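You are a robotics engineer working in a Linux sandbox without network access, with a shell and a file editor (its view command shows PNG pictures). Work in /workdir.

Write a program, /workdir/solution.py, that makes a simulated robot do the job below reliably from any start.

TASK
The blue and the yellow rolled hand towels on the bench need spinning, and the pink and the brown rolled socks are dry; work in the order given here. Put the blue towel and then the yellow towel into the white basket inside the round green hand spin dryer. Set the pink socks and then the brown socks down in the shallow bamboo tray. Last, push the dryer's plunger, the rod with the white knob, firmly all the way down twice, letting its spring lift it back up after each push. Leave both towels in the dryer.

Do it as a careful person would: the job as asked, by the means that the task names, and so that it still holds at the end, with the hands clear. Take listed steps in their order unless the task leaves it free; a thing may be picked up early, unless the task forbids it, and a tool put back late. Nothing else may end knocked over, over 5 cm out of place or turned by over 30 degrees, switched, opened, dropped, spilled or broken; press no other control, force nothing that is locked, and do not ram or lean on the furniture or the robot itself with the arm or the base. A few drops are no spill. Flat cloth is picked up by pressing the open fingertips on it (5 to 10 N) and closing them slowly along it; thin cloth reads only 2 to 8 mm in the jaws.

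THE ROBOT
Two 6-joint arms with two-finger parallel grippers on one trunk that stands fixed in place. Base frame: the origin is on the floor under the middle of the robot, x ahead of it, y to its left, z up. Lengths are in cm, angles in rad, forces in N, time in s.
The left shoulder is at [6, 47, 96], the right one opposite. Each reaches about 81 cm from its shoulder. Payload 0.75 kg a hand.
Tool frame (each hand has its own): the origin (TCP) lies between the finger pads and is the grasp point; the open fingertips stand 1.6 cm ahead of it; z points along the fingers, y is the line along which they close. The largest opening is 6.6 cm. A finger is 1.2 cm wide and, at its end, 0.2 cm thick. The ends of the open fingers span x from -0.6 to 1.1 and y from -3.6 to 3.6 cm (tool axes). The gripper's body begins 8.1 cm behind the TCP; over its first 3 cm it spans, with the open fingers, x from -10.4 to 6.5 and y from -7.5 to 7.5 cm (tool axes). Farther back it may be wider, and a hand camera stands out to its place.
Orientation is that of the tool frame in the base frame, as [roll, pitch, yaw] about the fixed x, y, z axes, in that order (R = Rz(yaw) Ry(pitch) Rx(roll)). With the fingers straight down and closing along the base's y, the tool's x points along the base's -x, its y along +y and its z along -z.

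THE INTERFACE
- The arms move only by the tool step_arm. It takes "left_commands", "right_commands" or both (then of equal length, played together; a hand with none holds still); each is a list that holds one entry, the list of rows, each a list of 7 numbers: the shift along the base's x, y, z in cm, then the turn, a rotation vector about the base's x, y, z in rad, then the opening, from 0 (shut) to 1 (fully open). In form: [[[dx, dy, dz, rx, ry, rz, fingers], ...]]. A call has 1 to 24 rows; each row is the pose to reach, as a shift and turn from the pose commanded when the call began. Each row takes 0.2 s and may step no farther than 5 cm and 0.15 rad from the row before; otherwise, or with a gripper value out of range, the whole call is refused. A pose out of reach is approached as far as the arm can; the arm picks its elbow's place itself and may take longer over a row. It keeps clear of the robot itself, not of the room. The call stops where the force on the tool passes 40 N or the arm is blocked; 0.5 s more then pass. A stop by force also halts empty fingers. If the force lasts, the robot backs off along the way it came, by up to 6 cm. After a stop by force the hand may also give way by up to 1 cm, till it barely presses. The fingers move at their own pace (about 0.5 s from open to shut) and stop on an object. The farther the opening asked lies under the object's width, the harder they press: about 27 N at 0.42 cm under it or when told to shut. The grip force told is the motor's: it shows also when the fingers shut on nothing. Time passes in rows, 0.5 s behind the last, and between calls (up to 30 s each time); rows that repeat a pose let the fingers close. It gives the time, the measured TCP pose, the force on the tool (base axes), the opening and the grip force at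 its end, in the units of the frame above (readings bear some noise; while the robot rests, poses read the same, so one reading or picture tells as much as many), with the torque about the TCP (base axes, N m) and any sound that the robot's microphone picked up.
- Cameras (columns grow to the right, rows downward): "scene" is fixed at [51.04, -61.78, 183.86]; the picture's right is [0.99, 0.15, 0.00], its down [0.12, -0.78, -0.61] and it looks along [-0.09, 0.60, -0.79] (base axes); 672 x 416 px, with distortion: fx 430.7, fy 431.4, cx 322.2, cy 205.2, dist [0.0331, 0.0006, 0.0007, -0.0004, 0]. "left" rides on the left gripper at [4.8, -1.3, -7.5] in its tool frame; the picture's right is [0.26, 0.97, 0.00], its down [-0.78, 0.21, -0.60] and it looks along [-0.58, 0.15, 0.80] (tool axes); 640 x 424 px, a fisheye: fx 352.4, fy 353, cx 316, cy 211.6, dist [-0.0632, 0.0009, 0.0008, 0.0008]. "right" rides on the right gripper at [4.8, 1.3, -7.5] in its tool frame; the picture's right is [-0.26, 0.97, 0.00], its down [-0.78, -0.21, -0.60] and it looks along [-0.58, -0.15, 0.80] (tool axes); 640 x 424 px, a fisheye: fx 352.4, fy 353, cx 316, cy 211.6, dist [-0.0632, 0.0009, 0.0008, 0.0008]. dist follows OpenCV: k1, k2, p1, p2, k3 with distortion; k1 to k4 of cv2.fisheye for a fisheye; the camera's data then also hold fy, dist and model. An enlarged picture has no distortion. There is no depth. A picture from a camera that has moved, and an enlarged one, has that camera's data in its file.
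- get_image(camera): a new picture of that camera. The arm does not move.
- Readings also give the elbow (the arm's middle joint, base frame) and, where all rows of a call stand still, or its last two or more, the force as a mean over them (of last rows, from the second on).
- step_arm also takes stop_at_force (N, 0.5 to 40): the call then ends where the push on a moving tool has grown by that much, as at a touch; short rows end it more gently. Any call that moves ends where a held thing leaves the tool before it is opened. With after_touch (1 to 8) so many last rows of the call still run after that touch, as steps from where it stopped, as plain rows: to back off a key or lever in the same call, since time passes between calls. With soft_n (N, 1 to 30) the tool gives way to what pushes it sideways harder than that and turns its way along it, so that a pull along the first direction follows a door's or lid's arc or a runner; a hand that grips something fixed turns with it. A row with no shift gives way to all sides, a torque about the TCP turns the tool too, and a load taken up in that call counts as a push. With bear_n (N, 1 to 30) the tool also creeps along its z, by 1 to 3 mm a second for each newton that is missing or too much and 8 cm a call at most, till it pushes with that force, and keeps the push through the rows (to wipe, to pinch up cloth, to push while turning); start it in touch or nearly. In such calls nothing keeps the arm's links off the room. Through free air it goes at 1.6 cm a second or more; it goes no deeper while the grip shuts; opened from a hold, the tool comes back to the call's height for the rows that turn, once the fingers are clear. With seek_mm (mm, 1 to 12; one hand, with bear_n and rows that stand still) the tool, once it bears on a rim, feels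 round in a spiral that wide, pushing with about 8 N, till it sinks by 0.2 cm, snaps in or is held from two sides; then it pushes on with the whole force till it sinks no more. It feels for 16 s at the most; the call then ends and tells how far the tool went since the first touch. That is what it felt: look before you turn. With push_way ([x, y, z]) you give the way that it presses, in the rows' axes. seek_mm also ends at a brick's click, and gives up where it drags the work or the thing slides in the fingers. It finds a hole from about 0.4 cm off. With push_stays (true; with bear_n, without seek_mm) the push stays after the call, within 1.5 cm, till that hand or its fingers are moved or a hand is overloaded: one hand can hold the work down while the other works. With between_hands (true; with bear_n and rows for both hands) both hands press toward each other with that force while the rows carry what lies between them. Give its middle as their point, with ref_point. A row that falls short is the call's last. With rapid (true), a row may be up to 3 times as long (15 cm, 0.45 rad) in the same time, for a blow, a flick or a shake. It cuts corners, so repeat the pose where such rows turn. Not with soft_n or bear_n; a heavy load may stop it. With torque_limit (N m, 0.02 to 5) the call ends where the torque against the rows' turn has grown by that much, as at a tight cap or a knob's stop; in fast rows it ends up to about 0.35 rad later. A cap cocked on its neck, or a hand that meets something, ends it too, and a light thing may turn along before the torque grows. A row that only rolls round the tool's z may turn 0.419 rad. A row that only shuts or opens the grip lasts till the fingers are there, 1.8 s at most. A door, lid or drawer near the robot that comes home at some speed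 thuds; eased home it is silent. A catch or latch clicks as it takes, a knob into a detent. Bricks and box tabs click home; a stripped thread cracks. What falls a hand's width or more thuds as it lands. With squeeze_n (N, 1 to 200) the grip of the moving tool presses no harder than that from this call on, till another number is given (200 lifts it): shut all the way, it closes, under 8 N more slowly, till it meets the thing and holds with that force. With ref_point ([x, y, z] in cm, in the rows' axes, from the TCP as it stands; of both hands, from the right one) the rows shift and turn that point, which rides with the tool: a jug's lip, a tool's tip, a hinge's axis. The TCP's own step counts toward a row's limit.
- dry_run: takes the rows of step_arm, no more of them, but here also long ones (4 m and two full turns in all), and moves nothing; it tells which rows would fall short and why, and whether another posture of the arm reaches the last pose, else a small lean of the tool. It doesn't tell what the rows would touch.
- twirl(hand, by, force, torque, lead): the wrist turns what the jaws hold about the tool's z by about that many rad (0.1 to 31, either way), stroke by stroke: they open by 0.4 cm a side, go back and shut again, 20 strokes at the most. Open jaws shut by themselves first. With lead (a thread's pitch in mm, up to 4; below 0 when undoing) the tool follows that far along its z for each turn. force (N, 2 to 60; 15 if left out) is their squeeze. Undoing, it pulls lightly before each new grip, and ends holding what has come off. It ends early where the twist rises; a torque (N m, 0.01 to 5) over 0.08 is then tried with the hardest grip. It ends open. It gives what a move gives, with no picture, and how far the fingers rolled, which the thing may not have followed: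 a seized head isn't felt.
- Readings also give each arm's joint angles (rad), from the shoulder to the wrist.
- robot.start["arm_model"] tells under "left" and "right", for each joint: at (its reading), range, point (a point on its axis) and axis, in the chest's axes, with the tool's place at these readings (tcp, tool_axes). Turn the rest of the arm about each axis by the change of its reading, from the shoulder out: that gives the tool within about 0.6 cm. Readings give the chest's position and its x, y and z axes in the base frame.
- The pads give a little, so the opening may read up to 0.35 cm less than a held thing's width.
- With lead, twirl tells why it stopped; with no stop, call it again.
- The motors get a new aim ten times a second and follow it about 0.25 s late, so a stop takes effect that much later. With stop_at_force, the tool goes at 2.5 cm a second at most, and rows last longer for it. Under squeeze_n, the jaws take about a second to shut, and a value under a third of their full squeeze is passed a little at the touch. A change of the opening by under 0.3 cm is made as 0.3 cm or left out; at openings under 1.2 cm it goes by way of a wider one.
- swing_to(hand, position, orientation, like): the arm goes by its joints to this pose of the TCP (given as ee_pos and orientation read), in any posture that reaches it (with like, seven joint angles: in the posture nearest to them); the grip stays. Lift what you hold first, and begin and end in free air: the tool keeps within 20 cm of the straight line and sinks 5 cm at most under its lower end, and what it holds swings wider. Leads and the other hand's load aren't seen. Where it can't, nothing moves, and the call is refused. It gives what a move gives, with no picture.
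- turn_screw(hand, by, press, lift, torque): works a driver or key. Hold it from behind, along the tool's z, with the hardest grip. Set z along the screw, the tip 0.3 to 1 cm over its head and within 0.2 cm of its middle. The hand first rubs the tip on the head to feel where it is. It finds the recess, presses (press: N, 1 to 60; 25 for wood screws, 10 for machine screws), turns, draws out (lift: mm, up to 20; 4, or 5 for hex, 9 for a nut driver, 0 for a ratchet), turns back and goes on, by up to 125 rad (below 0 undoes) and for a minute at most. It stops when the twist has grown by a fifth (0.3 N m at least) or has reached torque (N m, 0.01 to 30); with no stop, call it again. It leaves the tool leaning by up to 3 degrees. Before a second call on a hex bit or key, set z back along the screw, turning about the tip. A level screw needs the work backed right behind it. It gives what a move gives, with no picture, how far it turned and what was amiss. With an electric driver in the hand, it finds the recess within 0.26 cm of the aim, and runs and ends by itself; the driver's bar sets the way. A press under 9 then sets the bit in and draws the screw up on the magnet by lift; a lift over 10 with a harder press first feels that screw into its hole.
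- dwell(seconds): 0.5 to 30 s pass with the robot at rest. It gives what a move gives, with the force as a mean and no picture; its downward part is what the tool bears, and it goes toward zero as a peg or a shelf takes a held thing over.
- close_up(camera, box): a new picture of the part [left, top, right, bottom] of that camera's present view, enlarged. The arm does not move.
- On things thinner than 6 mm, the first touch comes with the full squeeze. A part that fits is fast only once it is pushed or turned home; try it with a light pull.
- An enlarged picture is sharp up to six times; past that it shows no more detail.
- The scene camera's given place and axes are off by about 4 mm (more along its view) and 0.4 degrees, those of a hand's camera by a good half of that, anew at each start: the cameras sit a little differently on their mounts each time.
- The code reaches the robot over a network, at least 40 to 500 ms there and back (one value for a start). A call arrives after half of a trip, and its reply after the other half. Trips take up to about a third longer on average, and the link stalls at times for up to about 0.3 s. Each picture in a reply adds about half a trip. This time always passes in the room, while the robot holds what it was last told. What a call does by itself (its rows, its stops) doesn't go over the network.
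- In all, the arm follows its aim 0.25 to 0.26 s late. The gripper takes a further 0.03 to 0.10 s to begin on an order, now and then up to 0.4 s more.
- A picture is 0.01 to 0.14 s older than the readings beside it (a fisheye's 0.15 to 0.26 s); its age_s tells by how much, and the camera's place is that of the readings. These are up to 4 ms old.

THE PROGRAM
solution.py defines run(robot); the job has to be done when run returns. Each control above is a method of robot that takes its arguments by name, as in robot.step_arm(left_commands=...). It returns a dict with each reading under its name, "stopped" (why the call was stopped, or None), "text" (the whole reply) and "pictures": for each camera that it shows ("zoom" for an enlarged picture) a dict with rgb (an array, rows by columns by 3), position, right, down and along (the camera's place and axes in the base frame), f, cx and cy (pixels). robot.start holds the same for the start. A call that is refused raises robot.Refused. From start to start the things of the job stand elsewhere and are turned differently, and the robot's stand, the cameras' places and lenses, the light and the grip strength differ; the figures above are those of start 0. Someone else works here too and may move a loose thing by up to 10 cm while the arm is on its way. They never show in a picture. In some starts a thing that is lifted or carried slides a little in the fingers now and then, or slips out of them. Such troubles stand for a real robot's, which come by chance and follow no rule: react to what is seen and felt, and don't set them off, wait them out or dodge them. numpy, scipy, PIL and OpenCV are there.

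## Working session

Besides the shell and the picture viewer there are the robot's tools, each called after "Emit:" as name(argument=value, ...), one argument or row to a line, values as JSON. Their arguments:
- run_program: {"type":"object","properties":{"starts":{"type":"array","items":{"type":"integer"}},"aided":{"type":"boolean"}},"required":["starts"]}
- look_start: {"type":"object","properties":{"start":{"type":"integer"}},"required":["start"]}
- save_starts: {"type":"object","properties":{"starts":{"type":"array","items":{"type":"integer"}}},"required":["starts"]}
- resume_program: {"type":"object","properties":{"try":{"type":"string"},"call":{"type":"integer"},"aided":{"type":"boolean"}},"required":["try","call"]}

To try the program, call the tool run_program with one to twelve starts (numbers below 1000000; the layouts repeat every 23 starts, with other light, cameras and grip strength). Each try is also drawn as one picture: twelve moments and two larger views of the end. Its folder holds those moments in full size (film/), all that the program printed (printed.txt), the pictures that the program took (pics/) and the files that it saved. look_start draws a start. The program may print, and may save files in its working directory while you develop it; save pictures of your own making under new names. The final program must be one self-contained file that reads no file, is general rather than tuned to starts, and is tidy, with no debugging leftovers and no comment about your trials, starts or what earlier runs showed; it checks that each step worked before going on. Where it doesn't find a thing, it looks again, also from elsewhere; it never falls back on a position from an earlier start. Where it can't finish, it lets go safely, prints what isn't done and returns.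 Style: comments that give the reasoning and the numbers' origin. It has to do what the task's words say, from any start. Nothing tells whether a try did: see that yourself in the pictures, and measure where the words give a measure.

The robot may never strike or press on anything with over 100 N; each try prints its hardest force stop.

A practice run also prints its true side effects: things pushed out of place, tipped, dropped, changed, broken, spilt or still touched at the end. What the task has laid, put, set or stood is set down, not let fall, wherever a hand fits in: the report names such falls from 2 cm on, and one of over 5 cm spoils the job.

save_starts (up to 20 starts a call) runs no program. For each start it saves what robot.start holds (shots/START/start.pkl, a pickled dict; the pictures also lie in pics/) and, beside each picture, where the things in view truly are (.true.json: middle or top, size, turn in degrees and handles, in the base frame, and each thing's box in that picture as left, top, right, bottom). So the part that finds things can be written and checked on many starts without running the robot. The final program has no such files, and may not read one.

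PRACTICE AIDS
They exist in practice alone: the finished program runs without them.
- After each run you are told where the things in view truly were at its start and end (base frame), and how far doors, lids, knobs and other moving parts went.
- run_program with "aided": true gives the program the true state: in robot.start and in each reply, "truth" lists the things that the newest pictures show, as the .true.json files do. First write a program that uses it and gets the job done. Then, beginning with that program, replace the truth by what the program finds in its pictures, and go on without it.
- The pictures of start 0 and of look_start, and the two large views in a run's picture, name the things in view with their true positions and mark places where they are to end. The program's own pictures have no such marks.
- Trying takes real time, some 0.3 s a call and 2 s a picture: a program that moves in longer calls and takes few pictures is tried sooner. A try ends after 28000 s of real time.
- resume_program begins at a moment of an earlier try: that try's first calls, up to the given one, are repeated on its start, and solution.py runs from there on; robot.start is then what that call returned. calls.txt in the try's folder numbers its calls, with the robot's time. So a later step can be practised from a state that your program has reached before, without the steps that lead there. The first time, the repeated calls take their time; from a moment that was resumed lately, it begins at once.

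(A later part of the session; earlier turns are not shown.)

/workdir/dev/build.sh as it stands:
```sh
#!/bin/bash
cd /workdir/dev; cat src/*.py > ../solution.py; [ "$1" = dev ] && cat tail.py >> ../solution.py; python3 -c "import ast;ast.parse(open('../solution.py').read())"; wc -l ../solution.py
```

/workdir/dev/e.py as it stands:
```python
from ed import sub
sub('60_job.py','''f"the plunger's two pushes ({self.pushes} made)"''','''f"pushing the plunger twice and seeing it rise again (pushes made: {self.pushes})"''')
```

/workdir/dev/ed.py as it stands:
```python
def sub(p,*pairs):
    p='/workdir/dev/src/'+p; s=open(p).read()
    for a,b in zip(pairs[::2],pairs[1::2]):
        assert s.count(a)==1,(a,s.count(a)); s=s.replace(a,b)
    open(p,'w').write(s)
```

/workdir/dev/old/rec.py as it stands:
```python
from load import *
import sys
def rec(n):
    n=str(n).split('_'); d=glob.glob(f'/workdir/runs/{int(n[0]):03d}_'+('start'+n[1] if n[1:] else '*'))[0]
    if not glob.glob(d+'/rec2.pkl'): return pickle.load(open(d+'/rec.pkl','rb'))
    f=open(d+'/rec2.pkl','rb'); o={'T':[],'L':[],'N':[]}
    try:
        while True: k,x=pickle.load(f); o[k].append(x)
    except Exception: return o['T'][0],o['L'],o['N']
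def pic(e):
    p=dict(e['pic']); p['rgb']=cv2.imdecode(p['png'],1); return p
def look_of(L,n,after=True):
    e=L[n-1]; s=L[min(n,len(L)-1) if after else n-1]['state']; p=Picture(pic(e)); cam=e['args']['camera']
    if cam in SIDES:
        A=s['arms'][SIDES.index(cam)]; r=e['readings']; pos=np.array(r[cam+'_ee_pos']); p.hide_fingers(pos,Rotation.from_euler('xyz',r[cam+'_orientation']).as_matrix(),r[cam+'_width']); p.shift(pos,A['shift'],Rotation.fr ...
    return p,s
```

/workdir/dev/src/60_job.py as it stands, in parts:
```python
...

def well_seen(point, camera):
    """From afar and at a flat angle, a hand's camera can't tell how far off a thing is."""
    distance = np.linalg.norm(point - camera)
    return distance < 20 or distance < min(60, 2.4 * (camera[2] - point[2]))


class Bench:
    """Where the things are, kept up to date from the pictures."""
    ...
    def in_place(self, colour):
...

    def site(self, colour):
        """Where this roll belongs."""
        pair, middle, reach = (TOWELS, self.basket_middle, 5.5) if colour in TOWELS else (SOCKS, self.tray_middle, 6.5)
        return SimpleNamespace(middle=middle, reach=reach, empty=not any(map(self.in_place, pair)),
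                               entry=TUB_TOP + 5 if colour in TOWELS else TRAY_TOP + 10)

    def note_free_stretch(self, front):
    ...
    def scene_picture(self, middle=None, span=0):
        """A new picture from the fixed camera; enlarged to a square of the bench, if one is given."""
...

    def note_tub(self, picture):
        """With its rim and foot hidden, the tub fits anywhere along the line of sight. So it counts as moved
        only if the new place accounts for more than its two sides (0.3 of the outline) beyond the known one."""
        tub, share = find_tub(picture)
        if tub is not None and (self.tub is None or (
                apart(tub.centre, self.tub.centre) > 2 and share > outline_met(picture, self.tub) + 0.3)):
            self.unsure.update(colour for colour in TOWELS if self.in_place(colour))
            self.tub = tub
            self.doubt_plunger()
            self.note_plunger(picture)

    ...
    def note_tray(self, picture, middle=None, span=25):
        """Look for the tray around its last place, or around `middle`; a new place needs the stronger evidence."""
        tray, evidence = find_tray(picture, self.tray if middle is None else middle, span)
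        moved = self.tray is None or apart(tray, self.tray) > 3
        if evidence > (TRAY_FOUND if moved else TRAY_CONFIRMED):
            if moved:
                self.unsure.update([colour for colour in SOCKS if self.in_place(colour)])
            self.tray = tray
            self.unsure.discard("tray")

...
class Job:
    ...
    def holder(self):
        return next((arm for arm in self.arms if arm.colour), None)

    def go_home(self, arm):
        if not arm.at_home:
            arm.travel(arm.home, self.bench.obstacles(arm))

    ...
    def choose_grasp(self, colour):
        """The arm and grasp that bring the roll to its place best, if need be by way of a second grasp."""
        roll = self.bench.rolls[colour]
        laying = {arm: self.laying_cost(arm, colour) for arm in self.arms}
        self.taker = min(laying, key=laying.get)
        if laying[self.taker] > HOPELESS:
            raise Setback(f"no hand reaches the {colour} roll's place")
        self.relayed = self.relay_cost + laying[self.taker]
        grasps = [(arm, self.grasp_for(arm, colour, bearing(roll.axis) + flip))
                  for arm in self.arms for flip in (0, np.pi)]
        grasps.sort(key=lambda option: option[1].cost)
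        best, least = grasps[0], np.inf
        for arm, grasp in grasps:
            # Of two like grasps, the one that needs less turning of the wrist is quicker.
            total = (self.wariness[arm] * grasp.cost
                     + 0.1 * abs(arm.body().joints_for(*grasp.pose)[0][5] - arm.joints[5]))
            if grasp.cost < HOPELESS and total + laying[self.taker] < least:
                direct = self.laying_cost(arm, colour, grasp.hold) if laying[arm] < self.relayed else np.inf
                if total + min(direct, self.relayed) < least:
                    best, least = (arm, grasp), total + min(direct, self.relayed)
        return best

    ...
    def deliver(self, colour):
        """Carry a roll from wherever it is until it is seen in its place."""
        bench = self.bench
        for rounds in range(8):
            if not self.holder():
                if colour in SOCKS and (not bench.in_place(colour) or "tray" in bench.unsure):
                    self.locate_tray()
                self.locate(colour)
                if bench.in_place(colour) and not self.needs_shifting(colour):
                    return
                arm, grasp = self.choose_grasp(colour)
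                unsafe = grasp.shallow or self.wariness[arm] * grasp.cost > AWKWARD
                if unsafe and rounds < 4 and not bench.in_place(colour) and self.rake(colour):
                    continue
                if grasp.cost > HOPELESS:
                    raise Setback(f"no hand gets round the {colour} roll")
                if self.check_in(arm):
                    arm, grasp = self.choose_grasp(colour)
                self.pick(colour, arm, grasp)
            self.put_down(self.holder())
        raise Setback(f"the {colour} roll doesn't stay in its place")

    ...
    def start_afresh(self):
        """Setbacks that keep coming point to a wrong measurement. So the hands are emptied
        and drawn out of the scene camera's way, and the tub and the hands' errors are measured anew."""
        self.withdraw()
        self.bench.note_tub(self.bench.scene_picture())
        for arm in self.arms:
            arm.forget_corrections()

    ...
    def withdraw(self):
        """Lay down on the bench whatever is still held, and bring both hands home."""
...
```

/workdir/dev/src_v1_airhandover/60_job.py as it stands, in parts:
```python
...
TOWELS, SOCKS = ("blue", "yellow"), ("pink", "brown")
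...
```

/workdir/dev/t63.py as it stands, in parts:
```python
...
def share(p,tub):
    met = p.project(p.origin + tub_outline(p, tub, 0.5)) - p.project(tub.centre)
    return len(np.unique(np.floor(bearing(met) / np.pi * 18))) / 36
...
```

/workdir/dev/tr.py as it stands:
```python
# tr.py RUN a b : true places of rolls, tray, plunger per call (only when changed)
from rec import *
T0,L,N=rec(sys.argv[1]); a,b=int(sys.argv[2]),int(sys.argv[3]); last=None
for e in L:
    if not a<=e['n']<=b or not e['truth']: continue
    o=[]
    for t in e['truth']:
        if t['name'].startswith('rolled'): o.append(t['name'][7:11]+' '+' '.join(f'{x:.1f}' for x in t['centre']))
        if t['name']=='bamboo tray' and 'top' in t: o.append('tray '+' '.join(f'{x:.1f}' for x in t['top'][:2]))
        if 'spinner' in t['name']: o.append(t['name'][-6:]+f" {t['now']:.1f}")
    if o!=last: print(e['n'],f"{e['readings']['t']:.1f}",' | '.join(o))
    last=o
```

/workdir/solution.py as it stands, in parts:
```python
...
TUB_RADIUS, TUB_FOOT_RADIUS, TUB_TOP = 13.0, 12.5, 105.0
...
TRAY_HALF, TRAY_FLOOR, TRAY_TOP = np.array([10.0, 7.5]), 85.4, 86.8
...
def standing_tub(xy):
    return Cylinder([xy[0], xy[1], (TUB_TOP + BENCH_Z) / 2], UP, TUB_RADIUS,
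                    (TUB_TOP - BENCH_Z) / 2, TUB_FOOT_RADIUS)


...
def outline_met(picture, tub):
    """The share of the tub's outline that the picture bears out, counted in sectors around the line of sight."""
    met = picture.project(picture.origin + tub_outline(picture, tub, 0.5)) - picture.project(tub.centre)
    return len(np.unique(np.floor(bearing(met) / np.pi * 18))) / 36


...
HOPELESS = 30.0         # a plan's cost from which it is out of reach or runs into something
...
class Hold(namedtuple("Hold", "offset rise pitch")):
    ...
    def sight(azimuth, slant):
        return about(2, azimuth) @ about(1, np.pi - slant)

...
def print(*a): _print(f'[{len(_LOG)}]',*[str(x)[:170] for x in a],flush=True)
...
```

```bash
cd /workdir/dev; python3 - <<'E'
from ed import sub
sub('60_job.py','''        """Setbacks that keep coming point to a wrong measurement. So the hands are emptied
        and drawn out of the scene camera's way, and the tub and the hands' errors are measured anew."""
        self.withdraw()
        self.bench.note_tub(self.bench.scene_picture())
        for arm in self.arms:
''','''        """Setbacks that keep coming point to a wrong measurement. So the tub is measured anew with the arms
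        out of the way, and the hands are emptied for their cameras to find out again where they truly are."""
        for arm in self.arms:
            self.go_home(arm)
        self.bench.note_tub(self.bench.scene_picture())
        self.withdraw()
        for arm in self.arms:
''','''        """Carry a roll from wherever it is until it is seen in its place."""
        bench = self.bench
        for rounds in range(8):
            if not self.holder():
''','''        """Carry a roll from wherever it is until it is seen in its place; the first of its pair goes before it."""
        bench, first = self.bench, pair_of(colour)[0]
        for rounds in range(8):
            if not self.holder():
                if colour != first and not bench.in_place(first):
                    self.deliver(first)
''','''        if laying[self.taker] > HOPELESS:
''','''        if laying[self.taker] > HOPELESS:
            # What lies there already is in the way; it has to be looked at again, and perhaps shifted.
            self.bench.doubt_put_away(pair_of(colour))
''','''            self.unsure.update(colour for colour in TOWELS if self.in_place(colour))
''','''            self.doubt_put_away(TOWELS)
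''','''                self.unsure.update([colour for colour in SOCKS if self.in_place(colour)])
''','''                self.doubt_put_away(SOCKS)
''','''    def site(self, colour):
        """Where this roll belongs."""
        pair, middle, reach = (TOWELS, self.basket_middle, 5.5) if colour in TOWELS else (SOCKS, self.tray_middle, 6.5)
        return SimpleNamespace(middle=middle, reach=reach, empty=not any(map(self.in_place, pair)),
                               entry=TUB_TOP + 5 if colour in TOWELS else TRAY_TOP + 10)
''','''    def doubt_put_away(self, colours):
        self.unsure.update([colour for colour in colours if self.in_place(colour)])

    def site(self, colour):
        """Where this roll belongs, how far from the middle of that it may lie, and from what height it goes in."""
        middle, reach, entry = ((self.basket_middle, 5.5, TUB_TOP + 5) if colour in TOWELS
                                else (self.tray_middle, 6.5, TRAY_TOP + 10))
        return SimpleNamespace(middle=middle, reach=reach, entry=entry,
                               empty=not any(map(self.in_place, pair_of(colour))))
''','''def well_seen(point, camera):
''','''def pair_of(colour):
    return TOWELS if colour in TOWELS else SOCKS


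def well_seen(point, camera):
''')
E
cat > inject.py <<'E'
# injection: a wrong tub place that the glances never correct
_inj=[0]; _pick=Job.pick; _nt=Bench.note_tub
def _p(self,colour,arm,grasp):
    _pick(self,colour,arm,grasp)
    if colour=='yellow' and not _inj[0] and arm is self.taker:
        _inj[0]=1; self.bench.tub=standing_tub(self.bench.tub.centre+[-0.5,-5,0]); print('INJECT')
Job.pick=_p
def _n(self,p):
    if self.tub is None or p is self.overview: _nt(self,p)
Bench.note_tub=_n
E
./build.sh dev; cat inject.py >> ../solution.py; awk 'length>120' src/*.py
```

```text
1871 ../solution.py
```

Emit:
run_program(
  starts=[204,203,206],
  aided=true,
)

```text
start 204: the program ran to its end; ended at 339 s after 204 calls; force stops 4, the hardest at 49 N; side effects: none; picture: runs/033_start204/film.png
truly, at the start (base frame, cm): rolled hand towel middle [40.0, -13.0, 87.1], turned -90.0 degrees; hand spin dryer middle [43.4, -41.0, 95.0], turned 91.0 degrees; rolled hand towel middle [68.7, -14.6, 87.1], turned -2.0 degrees; rolled sock pair middle [37.7, -1.6, 87.7], turned 70.0 degrees; bamboo tray top [57.0, 10.0, 85.4], turned -90.0 degrees; rolled sock pair middle [44.8, 22.5, 87.7], turned -173.0 degrees; spinner plunger middle [43.2, -25.8, 105.5], slid to -0.0 (shut 0.0, open 7.0); hand spinner basket middle [43.4, -42.3, 94.7], turned to -0.0 degrees (shut 0.0, open 360.0)
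truly, at the end (base frame, cm): rolled hand towel middle [43.5, -37.4, 92.2]; hand spin dryer middle [43.4, -41.7, 95.0], turned 93.0 degrees; rolled hand towel middle [43.4, -48.7, 92.1]; rolled sock pair middle [57.3, 6.6, 88.3]; rolled sock pair middle [57.2, 13.4, 88.3]; spinner plunger middle [42.4, -26.6, 105.5], slid to -0.0 (shut 0.0, open 7.0); hand spinner basket middle [43.4, -43.0, 94.7], turned to 38767.2 degrees (shut 0.0, open 360.0)
truly, parts that move: spinner plunger slides from 0 (shut) to 70 (open) mm: -0 at the start, -0 to 70 on the way, -0 at the end; hand spinner basket turns from 0 (shut) to 360 (open) degrees: -0 at the start, -7.8 to 38767.2 on the way, 38767.2 at the end; hot towel cabinet switch turns from -10 (shut) to 10 (open) degrees: -10 at the start, -10 to -10 on the way, -10 at the end; hot towel cabinet door turns from 0 (shut) to 100 (open) degrees: 0 at the start, 0 to 0 on the way, 0 at the end; ultrasonic cleaner start button slides from 0 (shut) to 3 (open) mm: -0 at the start, -0 to -0 on the way, -0 at the end; ultrasonic cleaner lid turns from 0 (shut) to 105 (open) degrees: -0 at the start, -0 to -0 on the way, -0 at the end
[57] INJECT
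[62] deliver yellow: stopped in row 5 (right hand): the force on the tool passed its limit at 49 N (the readings are from after the stop); the commanded pose is now the measur
[71] deliver yellow: stopped in row 2 (right hand): the force on the tool passed its limit at 43 N (the readings are from after the stop); the commanded pose is now the measur
[87] deliver yellow: the yellow roll lies otherwise than planned
[93] deliver yellow: the yellow roll lies otherwise than planned
[99] deliver yellow: the yellow roll lies otherwise than planned
[204] Done.

start 203: the program ran to its end; ended at 309 s after 172 calls; force stops 4, the hardest at 40 N; side effects: none; picture: runs/033_start203/film.png
truly, at the start (base frame, cm): rolled hand towel middle [44.1, 8.2, 87.1], turned -71.0 degrees; hand spin dryer middle [45.5, -16.3, 95.0], turned -90.0 degrees; rolled hand towel middle [60.8, 11.8, 87.1], turned -108.0 degrees; rolled sock pair middle [42.4, 21.0, 87.7], turned 140.0 degrees; bamboo tray top [57.0, 30.0, 85.4], turned -90.0 degrees; rolled sock pair middle [36.9, 41.3, 87.7], turned 109.0 degrees; spinner plunger middle [45.5, -31.5, 105.5], slid to -0.0 (shut 0.0, open 7.0); hand spinner basket middle [45.5, -15.0, 94.7], turned to -0.0 degrees (shut 0.0, open 360.0); wristwatch middle [45.0, -75.0, 85.5], turned 0.0 degrees; bamboo tray middle [57.0, 30.0, 85.9], turned -90.0 degrees
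truly, at the end (base frame, cm): rolled hand towel middle [47.2, -10.7, 92.1]; hand spin dryer middle [45.0, -16.7, 95.0], turned -89.0 degrees; rolled hand towel middle [39.4, -16.6, 92.1]; rolled sock pair middle [58.5, 35.5, 88.3]; bamboo tray top [57.0, 30.0, 85.4], turned -90.0 degrees; rolled sock pair middle [57.7, 28.5, 88.3]; spinner plunger middle [45.3, -31.9, 105.5], slid to -0.0 (shut 0.0, open 7.0); hand spinner basket middle [45.0, -15.4, 94.7], turned to 37795.4 degrees (shut 0.0, open 360.0); wristwatch middle [45.0, -75.0, 85.5], turned 0.0 degrees; bamboo tray middle [57.0, 30.0, 85.9], turned -90.0 degrees
truly, parts that move: spinner plunger slides from 0 (shut) to 70 (open) mm: -0 at the start, -0 to 70 on the way, -0 at the end; hand spinner basket turns from 0 (shut) to 360 (open) degrees: -0 at the start, -11 to 37795.4 on the way, 37795.4 at the end; hot towel cabinet switch turns from -10 (shut) to 10 (open) degrees: -10 at the start, -10 to -10 on the way, -10 at the end; ultrasonic cleaner start button slides from 0 (shut) to 3 (open) mm: -0 at the start, -0 to -0 on the way, -0 at the end; hot towel cabinet door turns from 0 (shut) to 100 (open) degrees: 0 at the start, 0 to 0 on the way, 0 at the end; ultrasonic cleaner lid turns from 0 (shut) to 105 (open) degrees: -0 at the start, -0 to -0 on the way, -0 at the end
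[50] INJECT
[55] deliver yellow: stopped in row 5 (right hand): the force on the tool passed its limit at 40 N (the readings are from after the stop); the commanded pose is now the measur
[63] deliver yellow: stopped in row 6 (right hand): the force on the tool passed its limit at 40 N (the readings are from after the stop); the commanded pose is now the measur
[172] Done.

start 206: the program ran to its end; ended at 326 s after 183 calls; force stops 4, the hardest at 49 N; side effects: none; picture: runs/033_start206/film.png
truly, at the start (base frame, cm): rolled hand towel middle [49.2, 5.1, 87.1], turned 5.0 degrees; hand spin dryer middle [50.5, -21.3, 95.0], turned -90.0 degrees; rolled hand towel middle [66.9, 10.1, 87.1], turned 90.0 degrees; rolled sock pair middle [43.5, 19.8, 87.7], turned -52.0 degrees; bamboo tray top [62.0, 25.0, 85.4], turned -90.0 degrees; rolled sock pair middle [47.2, 31.3, 87.7], turned -27.0 degrees; spinner plunger middle [50.5, -36.5, 105.5], slid to -0.0 (shut 0.0, open 7.0); hand spinner basket middle [50.5, -20.0, 94.7], turned to -0.0 degrees (shut 0.0, open 360.0)
truly, at the end (base frame, cm): rolled hand towel middle [54.7, -16.9, 92.1]; hand spin dryer middle [50.5, -21.3, 95.0], turned -90.0 degrees; rolled hand towel middle [46.2, -22.9, 92.1]; rolled sock pair middle [61.9, 27.3, 88.3]; bamboo tray top [62.0, 25.0, 85.4], turned -90.0 degrees; rolled sock pair middle [61.9, 19.6, 88.3]; spinner plunger middle [50.5, -36.5, 105.5], slid to -0.0 (shut 0.0, open 7.0); hand spinner basket middle [50.5, -20.0, 94.7], turned to 37404.4 degrees (shut 0.0, open 360.0)
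truly, parts that move: spinner plunger slides from 0 (shut) to 70 (open) mm: -0 at the start, -0 to 70 on the way, -0 at the end; hand spinner basket turns from 0 (shut) to 360 (open) degrees: -0 at the start, -0 to 37404.4 on the way, 37404.4 at the end; hot towel cabinet switch turns from -10 (shut) to 10 (open) degrees: -10 at the start, -10 to -10 on the way, -10 at the end; hot towel cabinet door turns from 0 (shut) to 100 (open) degrees: 0 at the start, 0 to 0 on the way, 0 at the end; ultrasonic cleaner start button slides from 0 (shut) to 3 (open) mm: -0 at the start, -0 to -0 on the way, -0 at the end; ultrasonic cleaner lid turns from 0 (shut) to 105 (open) degrees: -0 at the start, -0 to -0 on the way, -0 at the end
[60] INJECT
[65] deliver yellow: stopped in row 4 (right hand): the force on the tool passed its limit at 49 N (the readings are from after the stop); the commanded pose is now the measur
[73] deliver yellow: stopped in row 6 (right hand): the force on the tool passed its limit at 45 N (the readings are from after the stop); the commanded pose is now the measur
[183] Done.
```

```bash
cd /workdir/dev; python3 r.py 33_204 72 118 v | grep -v plan_release | cut -c1-170; python3 tr.py 33_204 78 112 | cut -c1-120; python3 v.py 33_204 3 640 84 86 87 92 93 99
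```

```text
72 121s _run_code/recover/set_fingers lx1 at 30.0 47.1 115.8 w6.6 F 0 0 -0
73 122s _run_code/recover/set_fingers rx1 at 43.5 -48.4 95.1 w1.3 F 1 0 1
74 123s _run_code/recover/move_to rx5 at 43.5 -48.4 100.7 w1.3 F 2 1 -10
75 126s start_afresh/go_home/travel rx7 at 29.5 -45.3 116.2 w1.3 F 11 -1 8
76 126s _run_code/start_afresh/scene_picture
77 131s lay_down/travel_to/travel rx15 at 46.4 -26.8 115.1 w1.3 F -14 -8 -10
78 135s lay_down/travel_to/travel rx14 at 49.6 -15.0 92.5 w1.3 F 4 2 6
79 136s lay_down/settle_at/move_to rx4 at 49.5 -15.0 88.3 w1.3 F 3 2 6
80 137s withdraw/lay_down/set_fingers rx1 at 49.5 -15.0 88.2 w5.2 F 10 7 3
81 139s withdraw/lay_down/move_to rx5 at 49.4 -14.8 91.7 w5.2 F 0 -0 -9
82 144s withdraw/go_home/travel rx19 at 29.4 -45.0 116.5 w5.2 F 12 2 9
83 144s locate/glance/scene_picture
      plan_grasp c5.2 0.31 -0.47 -1.01 0.45 0.84 pos 48.7 -14.4 87.7
      plan_grasp c1.9 -0.01 0.03 1.11 0.23 -0.98 pos 48.7 -14.1 87.3
      plan_grasp c0.0 -0.01 0.02 0.01 0.22 0.10 pos 49.5 -14.9 87.3
      plan_grasp c0.0 0.01 -0.03 -0.00 0.20 -0.10 pos 49.5 -14.9 87.3
      plan_view c0.7  pos 34.0 -46.5 122.3
84 148s travel/travel_to/travel rx5 at 34.3 -46.5 122.4 w6.6 F -12 4 -16
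85 148s inspect/look/hand_picture r shift -1.4 -2.0 0.0 twist -1.6 -0.8 0.4 bl(42.0 -48.1)
      plan_grasp c5.2 0.31 -0.47 -1.00 0.44 0.84 pos 48.7 -14.4 87.7
      plan_grasp c1.9 -0.01 0.04 1.23 0.18 -0.97 pos 48.6 -14.0 87.3
      plan_grasp c0.1 0.01 0.08 -0.00 0.19 0.16 pos 49.5 -14.9 87.3
      plan_grasp c0.1 -0.00 -0.08 -0.00 0.23 -0.17 pos 49.5 -14.9 87.3
86 155s travel/travel_to/travel rx15 at 48.2 -14.6 96.2 w6.6 F -16 -15 -3
87 155s look_again/look/hand_picture r shift -1.3 -2.4 0.0 twist -5.4 2.6 1.0 ye(48.3 -20.2)
88 156s _run_code/recover/set_fingers lx1 at 30.0 47.1 115.8 w6.6 F 0 -0 -0
89 157s _run_code/recover/set_fingers rx1 at 48.3 -15.0 96.1 w6.6 F -13 -12 -2
90 157s _run_code/recover/move_to rx1 at 48.3 -15.0 96.1 w6.6 F -13 -12 -2
91 157s locate/glance/scene_picture ye(49.8 -15.9)
      plan_grasp c5.7 0.31 -0.46 -1.62 0.40 0.84 pos 48.6 -14.9 87.7
      plan_grasp c2.3 0.00 0.03 1.82 0.18 -0.97 pos 48.6 -14.5 87.3
      plan_grasp c0.1 -0.01 0.03 -0.00 0.21 0.21 pos 49.8 -15.9 87.3
      plan_grasp c0.1 0.00 -0.02 -0.00 0.20 -0.21 pos 49.8 -15.9 87.3
92 160s travel/travel_to/travel rx1 at 48.4 -14.8 94.8 w6.6 F 21 17 3
93 160s look_again/look/hand_picture r shift -1.3 -2.8 0.0 twist -9.4 5.3 1.4 ye(47.9 -21.0)
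94 161s _run_code/recover/set_fingers lx1 at 30.0 47.1 115.8 w6.6 F 0 1 -1
95 162s _run_code/recover/set_fingers rx1 at 48.4 -15.1 94.9 w6.6 F 18 16 3
96 163s _run_code/recover/move_to rx1 at 48.4 -15.2 94.8 w6.6 F 18 14 3
97 163s locate/glance/scene_picture ye(49.8 -15.9)
      plan_grasp c5.7 0.31 -0.49 -1.48 0.43 0.85 pos 48.6 -15.0 87.7
      plan_grasp c2.3 0.01 0.03 1.79 0.19 -0.97 pos 48.6 -14.5 87.3
      plan_grasp c0.1 0.01 0.01 0.00 0.21 0.20 pos 49.8 -15.9 87.3
      plan_grasp c0.1 0.00 -0.01 -0.00 0.23 -0.21 pos 49.8 -15.9 87.3
98 165s travel/travel_to/travel rx1 at 48.5 -14.6 95.4 w6.6 F 21 18 3
99 165s look_again/look/hand_picture r shift -1.3 -3.0 0.0 twist -12.1 7.8 1.8 ye(47.6 -21.9)
100 167s _run_code/recover/set_fingers lx1 at 30.0 47.1 115.8 w6.6 F -0 1 -1
101 167s _run_code/recover/set_fingers rx1 at 48.4 -14.9 95.3 w6.6 F 19 18 2
102 168s _run_code/recover/move_to rx1 at 48.4 -14.9 95.4 w6.6 F 18 17 3
103 172s start_afresh/go_home/travel rx14 at 28.6 -49.9 116.6 w6.6 F 10 2 10
104 172s _run_code/start_afresh/scene_picture
105 172s locate/glance/scene_picture ye(49.7 -16.0)
      plan_grasp c2.4 0.01 0.02 1.74 0.25 -0.98 pos 48.6 -14.7 87.3
      plan_grasp c5.9 0.33 -0.45 -1.78 0.44 0.84 pos 48.4 -14.8 87.7
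      plan_grasp c0.0 -0.00 -0.01 -0.00 0.21 -0.17 pos 49.8 -16.0 87.3
      plan_grasp c0.0 -0.00 0.01 -0.00 0.20 0.18 pos 49.7 -16.0 87.3
      plan_view c0.9  pos 35.4 -51.3 122.3
106 176s travel/travel_to/travel rx5 at 35.6 -51.3 122.4 w6.6 F -13 2 -15
107 176s inspect/look/hand_picture r shift -1.4 -2.4 0.0 twist -0.9 -0.7 0.5 bl(42.0 -47.9)
      plan_grasp c2.4 -0.01 0.00 1.72 0.19 -0.97 pos 48.6 -14.7 87.3
      plan_grasp c5.8 0.33 -0.46 -1.77 0.43 0.84 pos 48.4 -14.9 87.7
      plan_grasp c0.1 0.02 -0.07 -0.00 0.23 -0.23 pos 49.7 -16.0 87.3
      plan_grasp c0.1 0.00 0.08 -0.00 0.24 0.22 pos 49.7 -16.0 87.3
108 183s travel/travel_to/travel rx16 at 48.1 -15.0 96.0 w6.6 F -1 -2 4
109 183s look_again/look/hand_picture r shift -0.8 -1.6 0.0 twist -2.3 1.9 2.1 ye(48.7 -18.7)
      plan_grasp c0.4 -0.02 0.02 0.00 0.22 -0.46 pos 48.8 -18.7 87.3
110 185s _p/pick/move_to rx5 at 47.4 -17.2 91.3 w6.6 F 14 13 2
111 185s look_again/look/hand_picture r shift -0.9 -1.5 0.0 twist -1.5 1.9 1.9 ye(48.9 -18.8)
      plan_grasp c0.4 -0.02 0.05 0.00 0.21 -0.49 pos 48.9 -18.8 87.3
112 187s close_on/settle_at/move_to rx6 at 48.8 -18.9 87.5 w6.6 F 3 4 6
113 190s pick/close_on/set_fingers rx1 at 48.8 -19.0 87.2 w1.7 F -4 -3 3
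114 192s pick/close_on/move_to rx6 at 46.3 -15.3 95.0 w1.4 F -3 -5 -8
115 196s travel/travel_to/travel rx12 at 44.6 -42.1 110.6 w1.4 F 14 1 7
116 196s put_down/glance/scene_picture
117 196s put_down/look/hand_picture r shift -0.9 -2.3 0.0 twist -1.6 -0.0 1.3
118 200s lay_down/travel_to/travel rx9 at 43.5 -43.6 97.1 w1.4 F 1 2 6
78 134.6 hand 42.8 -45.3 92.1 | hand 50.2 -16.9 92.1 | sock 37.7 -1.6 87.7 | tray 57.0 10.0 | sock 44.8 22.5 87.7 | lung
79 136.0 hand 42.8 -45.3 92.1 | hand 50.1 -16.9 87.8 | sock 37.7 -1.6 87.7 | tray 57.0 10.0 | sock 44.8 22.5 87.7 | lung
80 137.4 hand 42.8 -45.3 92.1 | hand 49.7 -16.8 87.2 | sock 37.7 -1.6 87.7 | tray 57.0 10.0 | sock 44.8 22.5 87.7 | lung
81 139.0 hand 42.8 -45.3 92.1 | hand 49.8 -16.8 87.2 | sock 37.7 -1.6 87.7 | tray 57.0 10.0 | sock 44.8 22.5 87.7 | lungTraceback (most recent call last):
  File "/workdir/dev/v.py", line 10, in <module>
    e=L[n-1]; s=L[min(n,len(L)-1)]['state']; p=Picture(pic(e)); cam=e['args']['camera']
                                                       ~~~^^^
  File "/workdir/dev/rec.py", line 11, in pic
    p=dict(e['pic']); p['rgb']=cv2.imdecode(p['png'],1); return p
           ~^^^^^^^
KeyError: 'pic'
```

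View /workdir/dev/a.png

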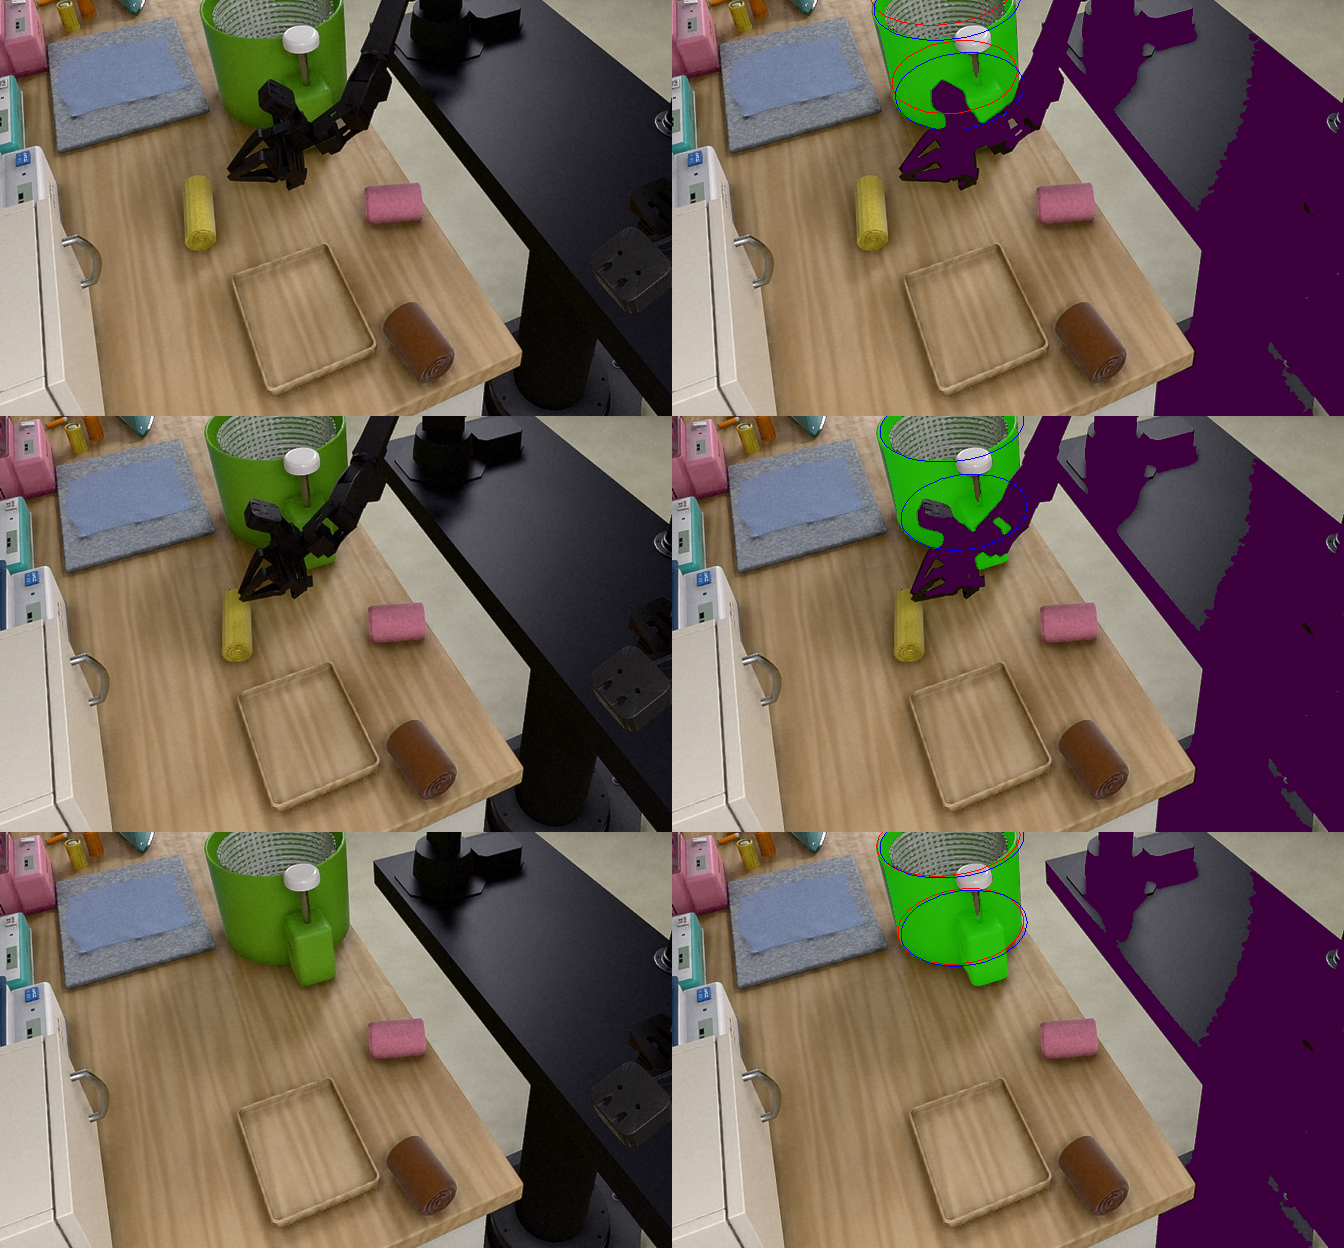

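```bash
cd /workdir/dev; python3 - <<'E'
from ed import sub
sub('60_job.py','''    def note_tub(self, picture):
        """With its rim and foot hidden, the tub fits anywhere along the line of sight. So it counts as moved
        only if the new place accounts for more than its two sides (0.3 of the outline) beyond the known one."""
''','''    def note_tub(self, picture, lead=0.3):
        """Where an arm hides its rim and foot, the tub fits anywhere along the line of sight. So a new place has
        to account for more of the outline than the known one, by a `lead` as large as the two sides' share."""
''','''share > outline_met(picture, self.tub) + 0.3)):''','''share > outline_met(picture, self.tub) + lead)):''',
'''        self.bench.note_tub(self.bench.scene_picture())
''','''        self.bench.note_tub(self.bench.scene_picture(), lead=0)
''')
E
./build.sh dev; cat inject.py | sed 's/def _n(self,p):/def _n(self,p,**k):/; s/_nt(self,p)/_nt(self,p,**k)/' > /tmp/i && cp /tmp/i inject.py; cat inject.py >> ../solution.py; awk 'length>120' src/*.py
```

```text
1871 ../solution.py
```

Emit:
run_program(
  starts=[204,227],
  aided=true,
)

```text
start 204: the program ran to its end; ended at 335 s after 195 calls; force stops 4, the hardest at 46 N; side effects: none; picture: runs/034_start204/film.png
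truly, at the start (base frame, cm): rolled hand towel middle [40.0, -13.0, 87.1], turned -90.0 degrees; hand spin dryer middle [43.4, -41.0, 95.0], turned 91.0 degrees; rolled hand towel middle [68.7, -14.6, 87.1], turned -2.0 degrees; rolled sock pair middle [37.7, -1.6, 87.7], turned 70.0 degrees; bamboo tray top [57.0, 10.0, 85.4], turned -90.0 degrees; rolled sock pair middle [44.8, 22.5, 87.7], turned -173.0 degrees; spinner plunger middle [43.2, -25.8, 105.5], slid to -0.0 (shut 0.0, open 7.0); hand spinner basket middle [43.4, -42.3, 94.7], turned to -0.0 degrees (shut 0.0, open 360.0)
truly, at the end (base frame, cm): rolled hand towel middle [39.5, -46.0, 92.1]; hand spin dryer middle [43.4, -41.0, 95.0], turned 91.0 degrees; rolled hand towel middle [45.2, -37.2, 92.1]; rolled sock pair middle [57.8, 14.4, 88.3]; bamboo tray top [57.0, 10.0, 85.4], turned -90.0 degrees; rolled sock pair middle [57.7, 5.6, 88.3]; spinner plunger middle [43.2, -25.8, 105.5], slid to -0.0 (shut 0.0, open 7.0); hand spinner basket middle [43.4, -42.3, 94.7], turned to 39011.6 degrees (shut 0.0, open 360.0)
truly, parts that move: spinner plunger slides from 0 (shut) to 70 (open) mm: -0 at the start, -0 to 70 on the way, -0 at the end; hand spinner basket turns from 0 (shut) to 360 (open) degrees: -0 at the start, -0.1 to 39011.6 on the way, 39011.6 at the end; hot towel cabinet switch turns from -10 (shut) to 10 (open) degrees: -10 at the start, -10 to -10 on the way, -10 at the end; hot towel cabinet door turns from 0 (shut) to 100 (open) degrees: 0 at the start, 0 to 0 on the way, 0 at the end; ultrasonic cleaner start button slides from 0 (shut) to 3 (open) mm: -0 at the start, -0 to -0 on the way, -0 at the end; ultrasonic cleaner lid turns from 0 (shut) to 105 (open) degrees: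 -0 at the start, -0 to -0 on the way, -0 at the end
[9] deliver blue: the blue roll lies otherwise than planned
[67] INJECT
[74] deliver yellow: stopped in row 2 (right hand): the force on the tool passed its limit at 43 N (the readings are from after the stop); the commanded pose is now the measur
[83] deliver yellow: stopped in row 2 (right hand): the force on the tool passed its limit at 46 N (the readings are from after the stop); the commanded pose is now the measur
[195] Done.

start 227: the program ran to its end; ended at 411 s after 196 calls; force stops 4, the hardest at 46 N; side effects: none; picture: runs/034_start227/film.png
truly, at the start (base frame, cm): rolled hand towel middle [40.0, -13.0, 87.1], turned -90.0 degrees; hand spin dryer middle [43.4, -41.0, 95.0], turned 91.0 degrees; rolled hand towel middle [68.7, -14.6, 87.1], turned -2.0 degrees; rolled sock pair middle [37.7, -1.6, 87.7], turned 70.0 degrees; bamboo tray top [57.0, 10.0, 85.4], turned -90.0 degrees; rolled sock pair middle [44.8, 22.5, 87.7], turned -173.0 degrees; spinner plunger middle [43.2, -25.8, 105.5], slid to -0.0 (shut 0.0, open 7.0); hand spinner basket middle [43.4, -42.3, 94.7], turned to -0.0 degrees (shut 0.0, open 360.0)
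truly, at the end (base frame, cm): rolled hand towel middle [45.4, -38.0, 92.1]; hand spin dryer middle [43.5, -41.6, 95.0], turned 93.0 degrees; rolled hand towel middle [43.8, -48.6, 92.1]; rolled sock pair middle [58.0, 16.5, 88.3]; bamboo tray top [57.0, 10.0, 85.4], turned -90.0 degrees; rolled sock pair middle [57.1, 8.4, 88.3]; spinner plunger middle [42.7, -26.4, 105.5], slid to -0.0 (shut 0.0, open 7.0); hand spinner basket middle [43.6, -42.9, 94.7], turned to 41326.6 degrees (shut 0.0, open 360.0)
truly, parts that move: spinner plunger slides from 0 (shut) to 70 (open) mm: -0 at the start, -0 to 70 on the way, -0 at the end; hand spinner basket turns from 0 (shut) to 360 (open) degrees: -0 at the start, -1.6 to 41326.6 on the way, 41326.6 at the end; hot towel cabinet switch turns from -10 (shut) to 10 (open) degrees: -10 at the start, -10 to -10 on the way, -10 at the end; hot towel cabinet door turns from 0 (shut) to 100 (open) degrees: 0 at the start, 0 to 0 on the way, 0 at the end; ultrasonic cleaner start button slides from 0 (shut) to 3 (open) mm: -0 at the start, -0 to -0 on the way, -0 at the end; ultrasonic cleaner lid turns from 0 (shut) to 105 (open) degrees: -0 at the start, -0 to -0 on the way, -0 at the end
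[10] deliver blue: the blue roll lies otherwise than planned
[70] INJECT
[77] deliver yellow: stopped in row 2 (right hand): the force on the tool passed its limit at 46 N (the readings are from after the stop); the commanded pose is now the measur
[85] deliver yellow: stopped in row 4 (right hand): the force on the tool passed its limit at 40 N (the readings are from after the stop); the commanded pose is now the measur
[196] Done.
```

```bash
cd /workdir/dev; ./build.sh dev
```

```text
1871 ../solution.py
```

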